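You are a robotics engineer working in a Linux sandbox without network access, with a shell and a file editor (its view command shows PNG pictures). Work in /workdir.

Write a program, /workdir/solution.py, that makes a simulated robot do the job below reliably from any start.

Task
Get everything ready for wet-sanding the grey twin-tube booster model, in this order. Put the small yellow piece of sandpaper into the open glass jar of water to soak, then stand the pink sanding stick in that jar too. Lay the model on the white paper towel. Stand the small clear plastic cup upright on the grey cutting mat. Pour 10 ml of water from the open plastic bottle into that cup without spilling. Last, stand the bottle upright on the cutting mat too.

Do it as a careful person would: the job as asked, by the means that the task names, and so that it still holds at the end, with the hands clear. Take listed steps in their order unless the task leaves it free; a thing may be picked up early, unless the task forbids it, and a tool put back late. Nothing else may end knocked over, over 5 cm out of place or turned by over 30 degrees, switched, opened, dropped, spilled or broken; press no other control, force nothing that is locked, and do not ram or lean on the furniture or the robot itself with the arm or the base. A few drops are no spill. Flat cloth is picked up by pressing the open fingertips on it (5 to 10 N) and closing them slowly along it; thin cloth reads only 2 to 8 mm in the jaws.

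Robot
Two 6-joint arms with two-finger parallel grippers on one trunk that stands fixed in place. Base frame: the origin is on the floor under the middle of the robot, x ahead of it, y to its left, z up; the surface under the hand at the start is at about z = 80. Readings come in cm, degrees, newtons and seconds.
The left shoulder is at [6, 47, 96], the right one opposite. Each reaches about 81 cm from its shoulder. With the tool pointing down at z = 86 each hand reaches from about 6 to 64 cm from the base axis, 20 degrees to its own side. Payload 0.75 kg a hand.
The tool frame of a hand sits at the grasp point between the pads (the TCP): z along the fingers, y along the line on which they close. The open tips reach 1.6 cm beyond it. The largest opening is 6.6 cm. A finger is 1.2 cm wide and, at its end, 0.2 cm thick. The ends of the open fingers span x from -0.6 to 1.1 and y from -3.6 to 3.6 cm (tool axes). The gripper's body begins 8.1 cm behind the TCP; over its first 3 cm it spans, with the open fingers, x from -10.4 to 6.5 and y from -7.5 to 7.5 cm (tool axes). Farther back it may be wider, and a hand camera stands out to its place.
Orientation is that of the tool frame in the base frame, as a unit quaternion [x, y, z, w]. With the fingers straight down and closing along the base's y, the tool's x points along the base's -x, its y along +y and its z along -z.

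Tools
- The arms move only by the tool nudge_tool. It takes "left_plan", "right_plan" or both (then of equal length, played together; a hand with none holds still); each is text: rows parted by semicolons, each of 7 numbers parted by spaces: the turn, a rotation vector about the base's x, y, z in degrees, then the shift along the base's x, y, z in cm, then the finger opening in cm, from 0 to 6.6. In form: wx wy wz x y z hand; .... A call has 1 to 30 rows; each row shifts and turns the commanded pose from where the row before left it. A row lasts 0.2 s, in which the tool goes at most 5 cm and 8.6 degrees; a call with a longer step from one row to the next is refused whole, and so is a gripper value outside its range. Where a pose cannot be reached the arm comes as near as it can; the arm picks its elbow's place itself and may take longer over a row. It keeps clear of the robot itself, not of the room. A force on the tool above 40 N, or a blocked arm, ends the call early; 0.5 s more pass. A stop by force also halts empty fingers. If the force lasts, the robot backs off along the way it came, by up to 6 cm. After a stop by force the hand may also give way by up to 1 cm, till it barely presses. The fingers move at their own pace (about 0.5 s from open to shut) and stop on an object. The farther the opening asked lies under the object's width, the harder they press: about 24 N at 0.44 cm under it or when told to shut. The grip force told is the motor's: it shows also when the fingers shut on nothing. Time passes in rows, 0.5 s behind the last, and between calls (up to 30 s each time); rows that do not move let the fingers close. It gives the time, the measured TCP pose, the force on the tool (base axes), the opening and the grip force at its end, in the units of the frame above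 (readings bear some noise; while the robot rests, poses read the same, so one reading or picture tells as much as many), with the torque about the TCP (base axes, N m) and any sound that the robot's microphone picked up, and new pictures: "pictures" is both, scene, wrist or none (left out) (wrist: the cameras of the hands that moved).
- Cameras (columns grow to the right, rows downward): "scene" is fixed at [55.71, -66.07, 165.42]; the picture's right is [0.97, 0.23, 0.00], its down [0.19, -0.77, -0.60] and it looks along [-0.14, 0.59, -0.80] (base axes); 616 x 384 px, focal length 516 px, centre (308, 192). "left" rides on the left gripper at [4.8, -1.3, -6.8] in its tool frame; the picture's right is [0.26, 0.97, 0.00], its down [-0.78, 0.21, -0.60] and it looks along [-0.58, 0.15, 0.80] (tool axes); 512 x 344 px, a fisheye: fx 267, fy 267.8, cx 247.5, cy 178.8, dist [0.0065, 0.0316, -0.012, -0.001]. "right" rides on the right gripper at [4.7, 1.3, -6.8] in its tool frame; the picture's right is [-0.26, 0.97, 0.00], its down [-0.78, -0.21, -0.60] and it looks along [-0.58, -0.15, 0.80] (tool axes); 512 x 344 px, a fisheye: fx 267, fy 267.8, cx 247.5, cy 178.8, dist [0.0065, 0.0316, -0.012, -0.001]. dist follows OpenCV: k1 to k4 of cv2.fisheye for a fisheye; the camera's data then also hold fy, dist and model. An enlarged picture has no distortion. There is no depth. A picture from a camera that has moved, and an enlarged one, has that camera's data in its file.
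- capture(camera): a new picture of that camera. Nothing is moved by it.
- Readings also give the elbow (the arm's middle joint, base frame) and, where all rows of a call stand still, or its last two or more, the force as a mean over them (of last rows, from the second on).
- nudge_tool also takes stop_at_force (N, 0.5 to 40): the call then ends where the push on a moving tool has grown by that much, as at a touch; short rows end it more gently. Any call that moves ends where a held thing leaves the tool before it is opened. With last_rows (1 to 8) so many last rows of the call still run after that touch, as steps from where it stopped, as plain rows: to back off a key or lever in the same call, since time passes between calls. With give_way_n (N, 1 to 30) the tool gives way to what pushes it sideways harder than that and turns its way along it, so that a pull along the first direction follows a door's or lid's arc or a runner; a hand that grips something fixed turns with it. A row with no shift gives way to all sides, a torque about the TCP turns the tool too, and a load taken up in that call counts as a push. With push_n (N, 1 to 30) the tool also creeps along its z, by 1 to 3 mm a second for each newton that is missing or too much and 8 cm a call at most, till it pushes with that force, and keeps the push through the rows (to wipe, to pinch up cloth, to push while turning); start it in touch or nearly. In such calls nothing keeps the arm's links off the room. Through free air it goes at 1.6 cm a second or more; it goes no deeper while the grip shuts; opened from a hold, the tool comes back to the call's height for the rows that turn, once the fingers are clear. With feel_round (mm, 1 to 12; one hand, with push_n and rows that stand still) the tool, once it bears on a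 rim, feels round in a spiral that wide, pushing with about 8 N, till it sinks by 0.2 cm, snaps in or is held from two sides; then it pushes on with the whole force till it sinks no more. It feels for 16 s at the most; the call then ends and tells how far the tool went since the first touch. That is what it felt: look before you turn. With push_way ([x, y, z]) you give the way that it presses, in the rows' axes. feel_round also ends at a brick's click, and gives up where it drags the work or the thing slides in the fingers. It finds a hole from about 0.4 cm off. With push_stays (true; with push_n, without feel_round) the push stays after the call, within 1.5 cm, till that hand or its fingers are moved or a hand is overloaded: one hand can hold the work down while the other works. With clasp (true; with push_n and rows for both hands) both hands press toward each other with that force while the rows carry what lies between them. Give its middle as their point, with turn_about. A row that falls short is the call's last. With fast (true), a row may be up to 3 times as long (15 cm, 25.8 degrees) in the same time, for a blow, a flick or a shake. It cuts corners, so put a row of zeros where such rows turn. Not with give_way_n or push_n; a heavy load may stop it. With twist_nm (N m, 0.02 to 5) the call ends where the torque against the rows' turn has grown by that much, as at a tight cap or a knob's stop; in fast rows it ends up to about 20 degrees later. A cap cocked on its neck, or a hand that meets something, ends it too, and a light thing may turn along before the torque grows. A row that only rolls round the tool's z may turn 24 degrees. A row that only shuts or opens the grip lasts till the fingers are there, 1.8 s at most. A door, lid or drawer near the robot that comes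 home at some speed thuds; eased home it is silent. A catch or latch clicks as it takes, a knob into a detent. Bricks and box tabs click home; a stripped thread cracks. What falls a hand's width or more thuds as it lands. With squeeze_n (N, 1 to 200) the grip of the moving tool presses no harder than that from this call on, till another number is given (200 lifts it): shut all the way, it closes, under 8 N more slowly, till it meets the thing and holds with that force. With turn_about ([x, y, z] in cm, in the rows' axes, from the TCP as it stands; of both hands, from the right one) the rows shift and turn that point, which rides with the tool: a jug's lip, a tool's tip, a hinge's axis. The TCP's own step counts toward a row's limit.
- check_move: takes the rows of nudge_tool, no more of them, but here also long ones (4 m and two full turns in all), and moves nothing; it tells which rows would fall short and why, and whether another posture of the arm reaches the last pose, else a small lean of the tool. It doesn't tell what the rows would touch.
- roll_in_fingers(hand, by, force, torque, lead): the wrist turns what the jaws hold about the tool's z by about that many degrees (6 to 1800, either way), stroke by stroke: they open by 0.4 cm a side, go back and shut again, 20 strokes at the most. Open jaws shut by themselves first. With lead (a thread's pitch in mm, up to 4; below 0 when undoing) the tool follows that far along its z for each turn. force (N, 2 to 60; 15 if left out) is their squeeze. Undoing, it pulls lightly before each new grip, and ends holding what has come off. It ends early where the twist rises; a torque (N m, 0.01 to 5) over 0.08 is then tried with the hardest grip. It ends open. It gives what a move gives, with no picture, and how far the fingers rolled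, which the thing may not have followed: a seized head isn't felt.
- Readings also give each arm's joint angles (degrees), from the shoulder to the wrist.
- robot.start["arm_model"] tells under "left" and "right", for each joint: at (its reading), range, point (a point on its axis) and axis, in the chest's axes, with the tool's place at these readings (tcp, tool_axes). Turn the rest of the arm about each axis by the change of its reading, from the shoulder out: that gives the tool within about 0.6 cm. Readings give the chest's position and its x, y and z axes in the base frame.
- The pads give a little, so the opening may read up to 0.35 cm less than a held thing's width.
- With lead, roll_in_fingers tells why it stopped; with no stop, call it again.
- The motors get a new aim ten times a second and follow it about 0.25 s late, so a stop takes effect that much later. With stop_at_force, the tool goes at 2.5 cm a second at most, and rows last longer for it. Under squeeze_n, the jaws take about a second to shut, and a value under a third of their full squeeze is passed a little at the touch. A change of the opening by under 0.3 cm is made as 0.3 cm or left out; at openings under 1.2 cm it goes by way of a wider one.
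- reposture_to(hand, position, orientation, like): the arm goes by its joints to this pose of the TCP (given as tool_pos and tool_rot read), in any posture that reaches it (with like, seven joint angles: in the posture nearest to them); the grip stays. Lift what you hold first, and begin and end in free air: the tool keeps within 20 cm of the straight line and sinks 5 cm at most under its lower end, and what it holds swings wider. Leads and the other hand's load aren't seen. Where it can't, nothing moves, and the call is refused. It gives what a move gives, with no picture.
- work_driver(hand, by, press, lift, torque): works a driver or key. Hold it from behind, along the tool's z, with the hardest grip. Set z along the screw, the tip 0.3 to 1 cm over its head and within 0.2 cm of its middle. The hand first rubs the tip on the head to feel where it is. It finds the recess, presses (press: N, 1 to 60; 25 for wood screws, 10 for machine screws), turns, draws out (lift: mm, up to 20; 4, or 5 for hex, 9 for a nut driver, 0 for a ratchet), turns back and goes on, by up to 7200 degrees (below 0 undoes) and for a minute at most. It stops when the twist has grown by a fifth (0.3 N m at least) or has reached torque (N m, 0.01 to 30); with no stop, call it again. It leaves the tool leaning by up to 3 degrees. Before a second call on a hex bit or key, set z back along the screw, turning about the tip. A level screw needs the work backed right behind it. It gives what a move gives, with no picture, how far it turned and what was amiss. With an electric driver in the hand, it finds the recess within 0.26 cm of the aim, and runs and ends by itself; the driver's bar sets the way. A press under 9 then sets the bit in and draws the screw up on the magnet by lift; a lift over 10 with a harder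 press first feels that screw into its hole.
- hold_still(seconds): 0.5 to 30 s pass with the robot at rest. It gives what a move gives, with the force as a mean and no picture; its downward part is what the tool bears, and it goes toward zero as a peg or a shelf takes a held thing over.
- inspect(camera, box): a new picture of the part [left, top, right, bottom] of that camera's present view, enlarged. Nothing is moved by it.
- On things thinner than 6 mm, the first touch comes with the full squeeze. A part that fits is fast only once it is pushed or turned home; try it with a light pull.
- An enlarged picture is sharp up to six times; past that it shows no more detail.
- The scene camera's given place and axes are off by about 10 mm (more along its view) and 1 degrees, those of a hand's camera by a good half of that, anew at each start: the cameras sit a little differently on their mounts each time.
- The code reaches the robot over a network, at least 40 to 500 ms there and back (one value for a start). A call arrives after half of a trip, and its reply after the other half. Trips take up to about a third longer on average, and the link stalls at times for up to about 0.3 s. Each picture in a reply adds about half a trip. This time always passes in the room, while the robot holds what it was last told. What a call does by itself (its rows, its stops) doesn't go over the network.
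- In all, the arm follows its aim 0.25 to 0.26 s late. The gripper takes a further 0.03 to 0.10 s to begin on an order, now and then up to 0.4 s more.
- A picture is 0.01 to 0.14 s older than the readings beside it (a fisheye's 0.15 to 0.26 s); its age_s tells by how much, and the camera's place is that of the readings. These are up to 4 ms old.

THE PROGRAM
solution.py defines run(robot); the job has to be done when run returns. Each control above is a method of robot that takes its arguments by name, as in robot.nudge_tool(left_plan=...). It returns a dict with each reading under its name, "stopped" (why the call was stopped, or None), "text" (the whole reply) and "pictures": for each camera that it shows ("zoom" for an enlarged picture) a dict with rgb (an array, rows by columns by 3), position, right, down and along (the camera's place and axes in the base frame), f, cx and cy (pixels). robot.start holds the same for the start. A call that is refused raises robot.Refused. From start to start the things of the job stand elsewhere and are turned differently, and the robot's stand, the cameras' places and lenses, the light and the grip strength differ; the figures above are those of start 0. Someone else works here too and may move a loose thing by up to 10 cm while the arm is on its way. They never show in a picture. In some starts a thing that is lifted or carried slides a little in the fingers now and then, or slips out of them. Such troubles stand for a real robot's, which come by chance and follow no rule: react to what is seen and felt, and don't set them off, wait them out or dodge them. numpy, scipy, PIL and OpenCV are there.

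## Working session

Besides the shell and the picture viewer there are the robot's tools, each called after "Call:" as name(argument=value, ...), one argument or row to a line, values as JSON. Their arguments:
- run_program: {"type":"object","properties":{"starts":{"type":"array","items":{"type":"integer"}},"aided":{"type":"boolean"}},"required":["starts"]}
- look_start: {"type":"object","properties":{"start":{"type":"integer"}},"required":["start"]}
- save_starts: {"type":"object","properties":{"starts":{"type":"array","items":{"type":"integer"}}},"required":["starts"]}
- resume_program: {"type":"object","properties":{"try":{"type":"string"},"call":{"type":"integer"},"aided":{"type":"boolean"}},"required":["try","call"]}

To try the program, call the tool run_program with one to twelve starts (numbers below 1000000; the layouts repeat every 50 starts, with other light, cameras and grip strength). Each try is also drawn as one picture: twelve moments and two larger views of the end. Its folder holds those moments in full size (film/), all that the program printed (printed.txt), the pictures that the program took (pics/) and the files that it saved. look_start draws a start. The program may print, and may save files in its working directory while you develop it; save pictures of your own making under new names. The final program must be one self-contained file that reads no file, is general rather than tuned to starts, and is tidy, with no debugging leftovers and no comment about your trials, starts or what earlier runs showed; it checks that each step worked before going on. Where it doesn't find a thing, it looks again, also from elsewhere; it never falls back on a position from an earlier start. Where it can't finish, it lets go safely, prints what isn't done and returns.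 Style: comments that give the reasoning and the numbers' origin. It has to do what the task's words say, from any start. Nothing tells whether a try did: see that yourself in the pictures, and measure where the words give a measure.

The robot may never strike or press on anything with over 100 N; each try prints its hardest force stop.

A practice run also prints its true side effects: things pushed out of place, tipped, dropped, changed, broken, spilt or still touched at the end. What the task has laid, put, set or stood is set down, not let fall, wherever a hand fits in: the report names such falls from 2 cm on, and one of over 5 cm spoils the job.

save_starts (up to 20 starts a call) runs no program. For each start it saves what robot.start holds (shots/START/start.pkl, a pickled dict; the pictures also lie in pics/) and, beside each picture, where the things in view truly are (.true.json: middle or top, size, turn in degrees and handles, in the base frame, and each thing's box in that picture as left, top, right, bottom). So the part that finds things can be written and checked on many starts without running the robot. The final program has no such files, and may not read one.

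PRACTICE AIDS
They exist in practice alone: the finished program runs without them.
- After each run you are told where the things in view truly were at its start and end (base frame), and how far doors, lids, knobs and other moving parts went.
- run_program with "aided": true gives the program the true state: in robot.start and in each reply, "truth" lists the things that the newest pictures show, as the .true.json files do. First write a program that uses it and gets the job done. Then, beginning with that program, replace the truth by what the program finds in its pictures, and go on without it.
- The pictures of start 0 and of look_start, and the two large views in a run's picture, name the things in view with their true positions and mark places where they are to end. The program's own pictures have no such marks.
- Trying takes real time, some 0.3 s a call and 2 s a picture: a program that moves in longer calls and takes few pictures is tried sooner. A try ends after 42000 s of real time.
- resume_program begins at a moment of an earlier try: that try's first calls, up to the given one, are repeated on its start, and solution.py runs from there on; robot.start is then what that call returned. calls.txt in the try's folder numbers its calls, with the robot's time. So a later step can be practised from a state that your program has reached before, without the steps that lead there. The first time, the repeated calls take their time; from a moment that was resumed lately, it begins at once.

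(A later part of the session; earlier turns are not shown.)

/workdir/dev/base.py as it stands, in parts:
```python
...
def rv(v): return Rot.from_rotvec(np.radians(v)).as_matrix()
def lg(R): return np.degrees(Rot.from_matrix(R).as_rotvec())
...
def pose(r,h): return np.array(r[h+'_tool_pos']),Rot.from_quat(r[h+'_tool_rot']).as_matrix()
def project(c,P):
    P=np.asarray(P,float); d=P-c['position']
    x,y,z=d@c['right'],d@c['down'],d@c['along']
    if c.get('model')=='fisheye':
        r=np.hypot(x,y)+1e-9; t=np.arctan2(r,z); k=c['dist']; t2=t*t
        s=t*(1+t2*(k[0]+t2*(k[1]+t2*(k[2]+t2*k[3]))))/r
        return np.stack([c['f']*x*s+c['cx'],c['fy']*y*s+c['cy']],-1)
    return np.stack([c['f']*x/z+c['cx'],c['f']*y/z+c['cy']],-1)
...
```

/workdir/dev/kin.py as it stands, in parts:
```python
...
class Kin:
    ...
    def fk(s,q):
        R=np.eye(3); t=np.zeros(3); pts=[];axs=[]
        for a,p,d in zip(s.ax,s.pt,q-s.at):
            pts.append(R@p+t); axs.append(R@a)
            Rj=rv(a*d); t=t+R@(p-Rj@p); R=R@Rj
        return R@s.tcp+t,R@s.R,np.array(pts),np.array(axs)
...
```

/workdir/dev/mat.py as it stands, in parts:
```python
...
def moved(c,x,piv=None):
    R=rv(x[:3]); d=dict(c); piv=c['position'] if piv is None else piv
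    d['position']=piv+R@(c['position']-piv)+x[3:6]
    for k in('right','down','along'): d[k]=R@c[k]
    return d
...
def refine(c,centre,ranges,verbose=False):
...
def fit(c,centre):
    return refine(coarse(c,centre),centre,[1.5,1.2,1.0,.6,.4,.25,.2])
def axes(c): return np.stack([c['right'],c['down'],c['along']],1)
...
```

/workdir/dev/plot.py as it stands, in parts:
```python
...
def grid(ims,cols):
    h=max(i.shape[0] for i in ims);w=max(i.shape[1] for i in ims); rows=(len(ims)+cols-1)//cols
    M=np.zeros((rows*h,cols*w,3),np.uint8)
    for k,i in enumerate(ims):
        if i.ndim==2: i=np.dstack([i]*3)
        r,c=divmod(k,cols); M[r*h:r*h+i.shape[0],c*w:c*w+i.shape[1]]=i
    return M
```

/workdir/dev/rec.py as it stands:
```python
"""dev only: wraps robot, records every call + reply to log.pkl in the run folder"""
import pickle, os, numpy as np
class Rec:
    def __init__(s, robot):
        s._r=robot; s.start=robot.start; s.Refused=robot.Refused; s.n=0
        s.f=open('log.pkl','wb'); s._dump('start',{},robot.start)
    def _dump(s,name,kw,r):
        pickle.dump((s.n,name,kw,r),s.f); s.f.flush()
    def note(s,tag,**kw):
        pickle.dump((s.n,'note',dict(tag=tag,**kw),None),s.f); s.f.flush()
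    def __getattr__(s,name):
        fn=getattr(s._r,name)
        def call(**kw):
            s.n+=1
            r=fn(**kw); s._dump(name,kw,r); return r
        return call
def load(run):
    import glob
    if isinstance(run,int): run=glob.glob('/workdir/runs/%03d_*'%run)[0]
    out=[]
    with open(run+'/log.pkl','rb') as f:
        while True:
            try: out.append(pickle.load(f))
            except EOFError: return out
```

```bash
cd /workdir/dev; cat > grip.py <<'E'
from kin import *; from plot import *; import mat
np.set_printoptions(precision=2,suppress=True,linewidth=200)
L=load('/workdir/runs/006_start9'); cen=np.array([67.2,-14.9,80.2])
K=Kin(L[0][3]['arm_model']['right'])
sc=L[0][3]['pictures']['scene']; s2,*_=mat.fit(sc,cen)
def corr(z):
    d=dict(z); d.update({k:s2[k] for k in('position','right','down','along')}); return d
# joint refinement over zooms
for it in range(1):
    Q=[]
    for e in L[1:5]:
        z=corr(e[3]['pictures']['zoom']); z2,a,b,err,q=mat.refine(z,cen,[.3,.15,.1]); print(a,b,err,z2['position']-s2['position'],lg(axes(z2)@axes(s2).T)); Q.append(np.r_[lg(axes(z2)@axes(s2).T),z2['position']-s2['position']])
    s2=mat.moved(s2,np.mean(Q,0))
D=[]
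for n,name,kw,r in L[5:13]:
    c2,a,b,e,q=mat.fit(r['pictures']['right'],cen)
    if a>.8*b and a>200: D.append((r,c2))
def true(r,x):
    q=np.array(r['right_joint angles'])[J]; p,R,_,_=K.fk(q); p1,R1,_,_=K.fk(q+x[:6]); dR=R1@R.T; p0,R0=pose(r,'right')
    return p1+p0-p,dR@R0,dR
def cam(r,x):
    p1,R1,dR=true(r,x); c=r['pictures']['right']; p0,_=pose(r,'right')
    d=dict(c); d['position']=p1+dR@(c['position']-p0)+R1@x[6:9]; A=R1@rv(x[9:12])@R1.T@dR@axes(c); d['right'],d['down'],d['along']=A.T; return d
def res(x):
    return np.r_[np.ravel([np.r_[cam(r,x)['position']-c2['position'],.3*lg(axes(cam(r,x))@axes(c2).T)] for r,c2 in D])/.06,x[:6]/3,x[6:9]/.5,x[9:]/.5]
f=least_squares(res,np.zeros(12)); x=f.x; print(len(D),x,f.fun[:-12].std())
V=[];last=None
for a,b in zip(L,L[1:]):
    if a[1]=='nudge_tool': last=a[3]
    if b[1]=='note': V.append((b[2]['tag'],last,true(last,x)[:2],corr(a[3]['pictures']['zoom']),cam(last,x)))
pickle.dump(V,open('gripviews.pkl','wb'))
ims=[]
for tag,r,(p,R),z,hc in V:
    if tag!='g': continue
    im=(255*(z['rgb']/255.)**.6).astype(np.uint8)[...,::-1].copy()
    for k,col in enumerate(((0,0,255),(0,255,0),(255,0,0))):
        u=project(z,[p,p+R[:,k]*2]).astype(int); cv2.line(im,tuple(u[0]),tuple(u[1]),col,1)
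    ims.append(im[:,90:-90])
cv2.imwrite('m.png',grid(ims,4))
E
python3 grip.py
```

```text
303 317 0.1072175575474579 [-0.02  0.01  0.11] [-0.03 -0.01  0.05]
252 253 0.0848151043079452 [-0.09 -0.02 -0.  ] [ 0.04 -0.05  0.04]
254 287 0.15803916718328026 [-0.02 -0.03  0.05] [ 0.01 -0.    0.04]
281 305 0.11817469108565098 [-0.06 -0.04 -0.01] [ 0.04 -0.03  0.04]Traceback (most recent call last):
  File "/workdir/dev/grip.py", line 16, in <module>
    c2,a,b,e,q=mat.fit(r['pictures']['right'],cen)
                       ~~~~~~~~~~~~~^^^^^^^^^
KeyError: 'right'
```

View /workdir/dev/m.png

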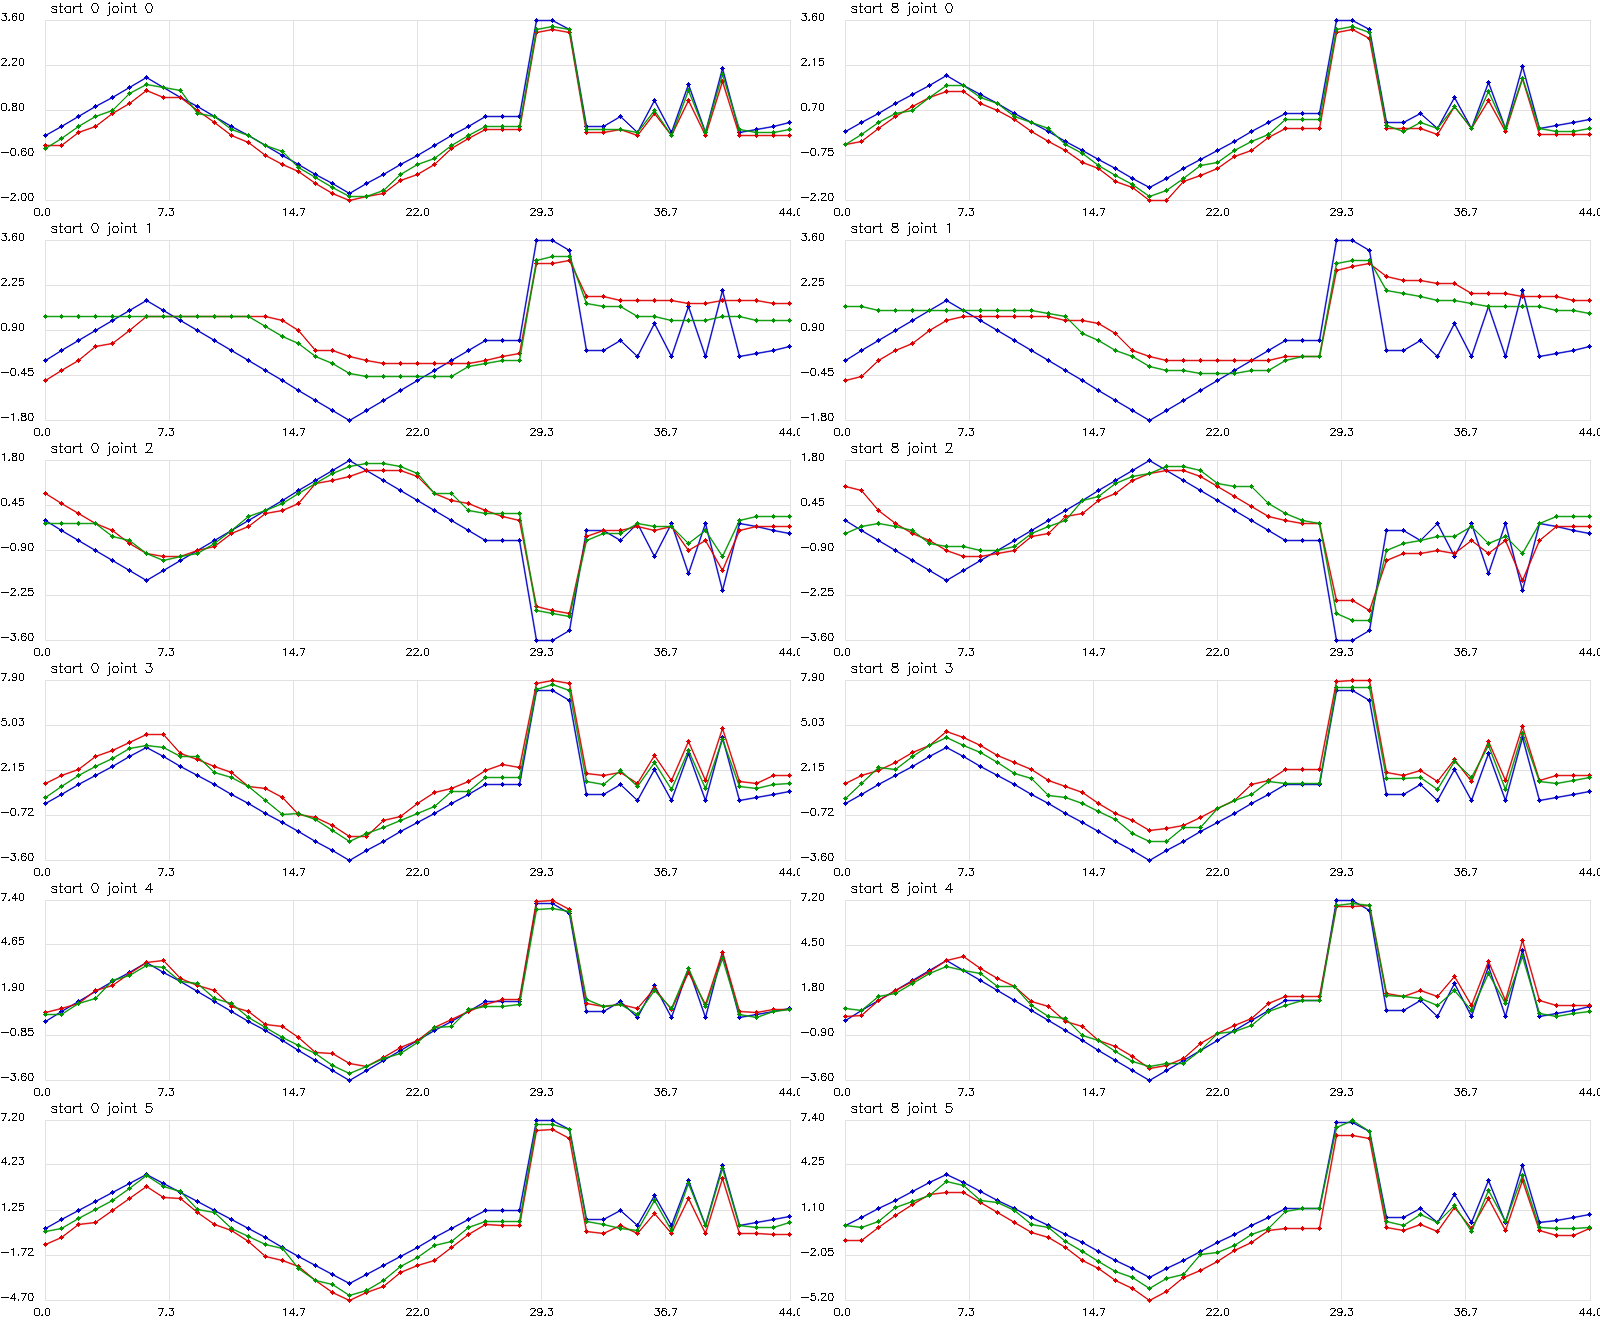

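```bash
cd /workdir/dev; sed -i "s/for n,name,kw,r in L\[5:13\]:/for n,name,kw,r in [e for e in L[5:14] if 'right' in e[3]['pictures']]:/" grip.py; rm m.png; python3 grip.py
```

```text
303 317 0.1072175575474579 [-0.02  0.01  0.11] [-0.03 -0.01  0.05]
252 253 0.0848151043079452 [-0.09 -0.02 -0.  ] [ 0.04 -0.05  0.04]
254 287 0.15803916718328026 [-0.02 -0.03  0.05] [ 0.01 -0.    0.04]
281 305 0.11817469108565098 [-0.06 -0.04 -0.01] [ 0.04 -0.03  0.04]
8 [-0.09  1.18 -1.58 -0.48  1.93 -3.04 -0.74 -0.16  0.47 -0.23  0.19 -0.09] 0.5653989613835281
```

View /workdir/dev/m.png

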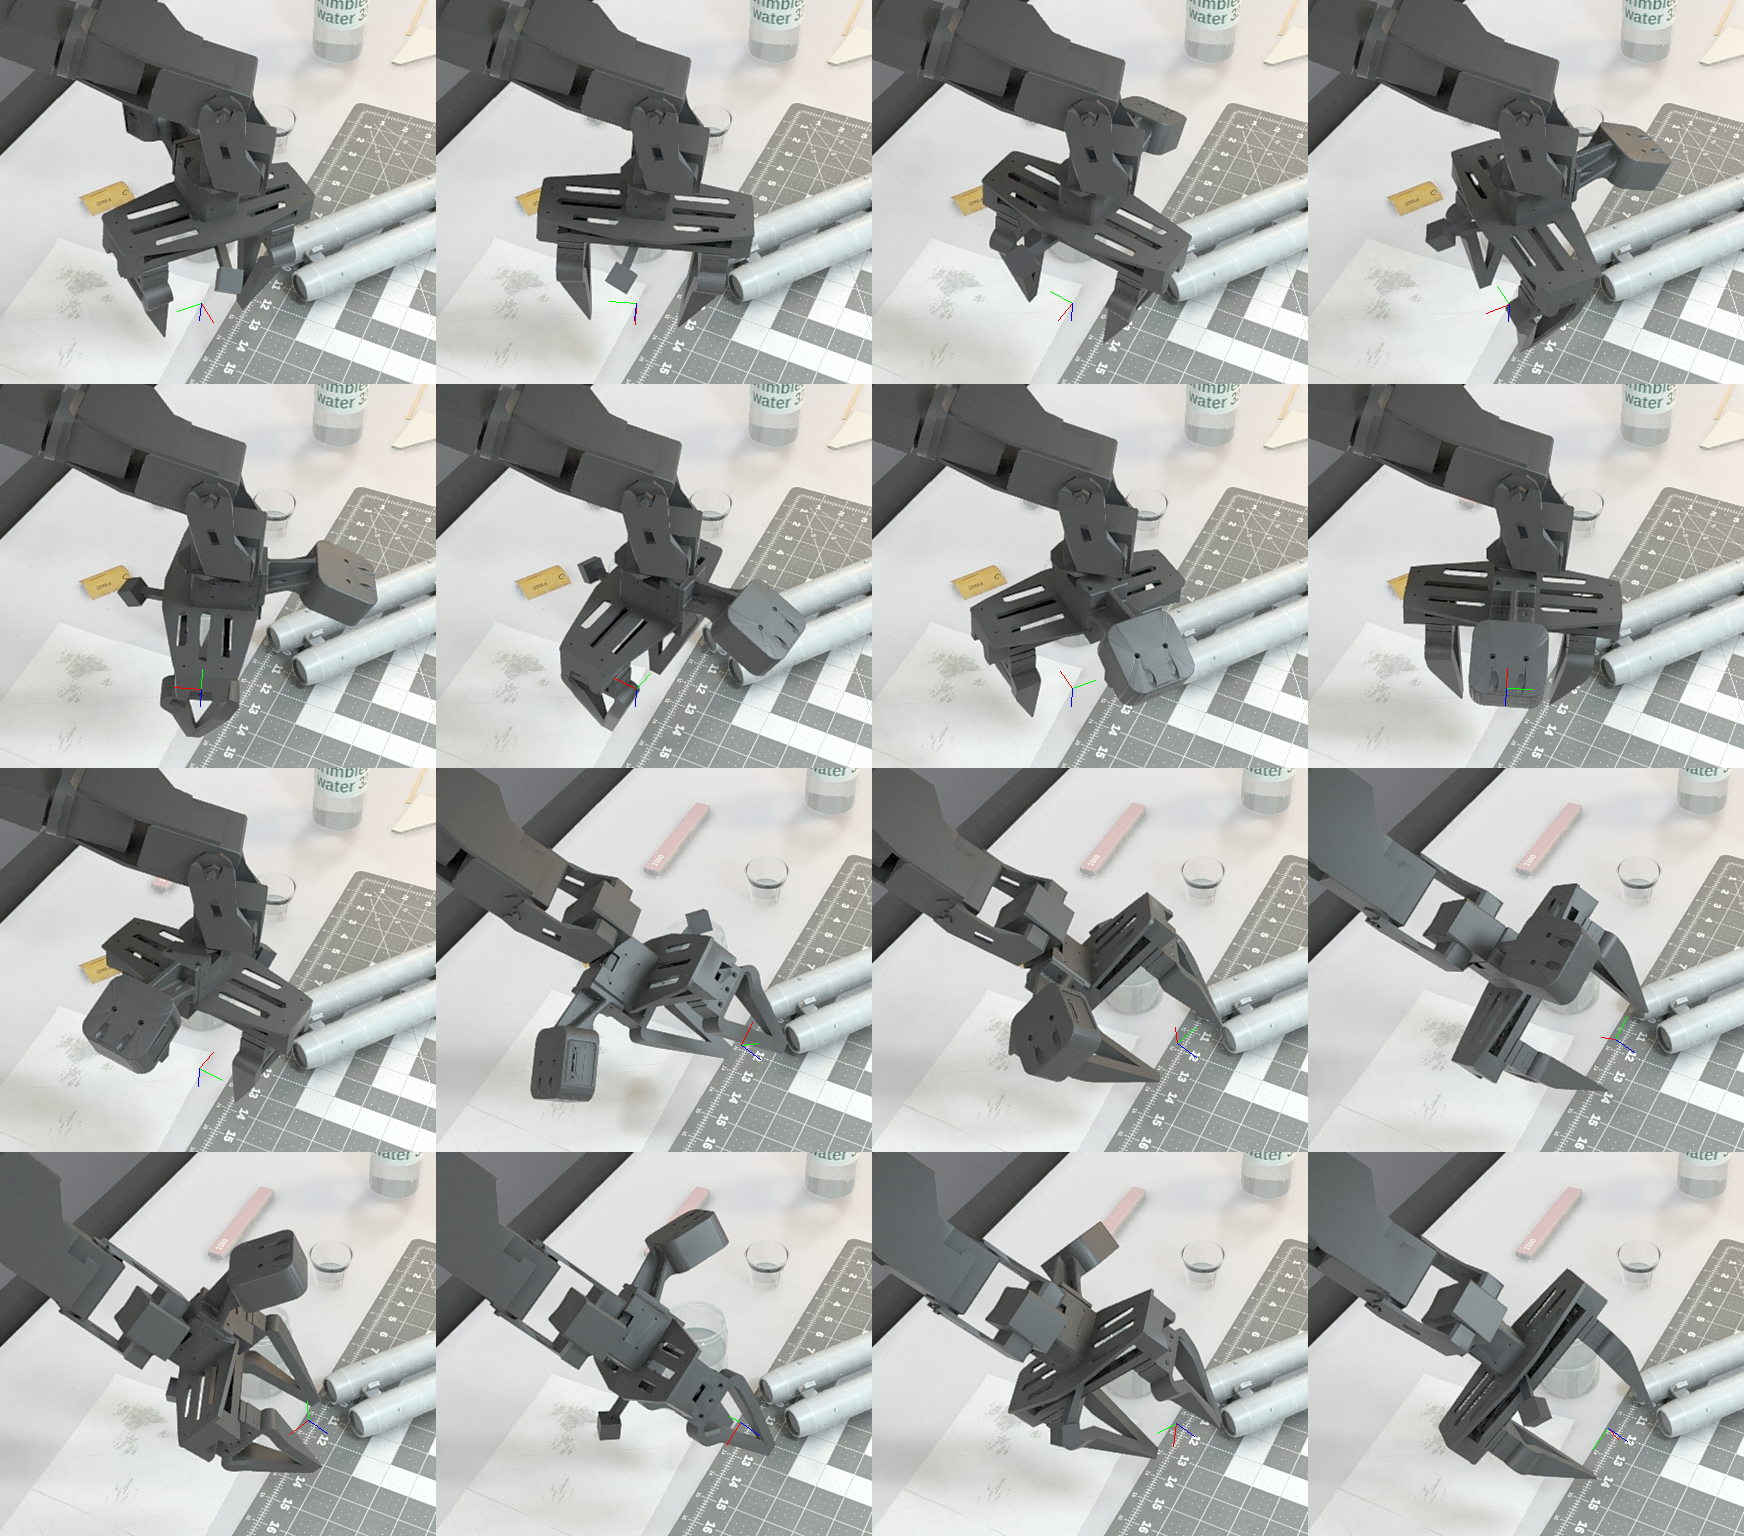

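```bash
cd /workdir/dev; cat > carve.py <<'E'
from kin import *; from plot import *
V=pickle.load(open('gripviews.pkl','rb'))
def carve(views,xr,yr,zr,st):
    xs,ys,zs=[np.arange(a,b,st) for a,b in(xr,yr,zr)]
    G=np.stack(np.meshgrid(xs,ys,zs,indexing='ij'),-1).reshape(-1,3).astype(np.float32); out=np.zeros(len(G))
    for tag,r,(p,R),z,hc in views:
        g=z['rgb'].astype(np.float32).mean(2); uv=np.round(project(z,G@R.T+p)).astype(int)
        ok=(uv[:,0]>=0)&(uv[:,0]<g.shape[1])&(uv[:,1]>=0)&(uv[:,1]<g.shape[0])
        out[ok]+=g[uv[ok,1],uv[ok,0]]>115
    return (out<1).reshape(len(xs),len(ys),len(zs))
def show(M,ar,br,st,ppc):
    im=cv2.resize(255-M.T.astype(np.uint8)*130,None,fx=st*ppc,fy=st*ppc,interpolation=cv2.INTER_NEAREST); im=np.dstack([im]*3)
    for a in range(int(ar[0]),int(ar[1])+1): x=int((a-ar[0])*ppc); cv2.line(im,(x,0),(x,2000),(0,0,255) if a==0 else (220,180,180)); cv2.putText(im,str(a),(x,10),0,.33,(0,0,0))
    for a in range(int(br[0]),int(br[1])+1): x=int((a-br[0])*ppc); cv2.line(im,(0,x),(2000,x),(0,0,255) if a==0 else (220,180,180)); cv2.putText(im,str(a),(0,x),0,.33,(0,0,0))
    return im
op=[v for v in V if v[1]['right_gripper_width']>6.3]
xr,yr,zr=(-13,8),(-9,9),(-21,3)
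M=carve(op,xr,yr,zr,.2); a=[show(M.any(1),xr,zr,.2,22),show(M.any(0),yr,zr,.2,22),show(M[:,:,:80].any(2),xr,yr,.2,22)]
xr,yr,zr=(-4,4),(2,8),(-8,3)
M=carve(op,xr,yr,zr,.05); a+=[show(M.any(1),xr,zr,.05,48),show(M.any(0),yr,zr,.05,48)]
yr=(-8,-2);M=carve(op,xr,yr,zr,.05); a+=[np.hstack([show(M.any(0),yr,zr,.05,48)])]
cv2.imwrite('m.png',grid(a,3))
E
python3 carve.py
```

```text
(no output)
```

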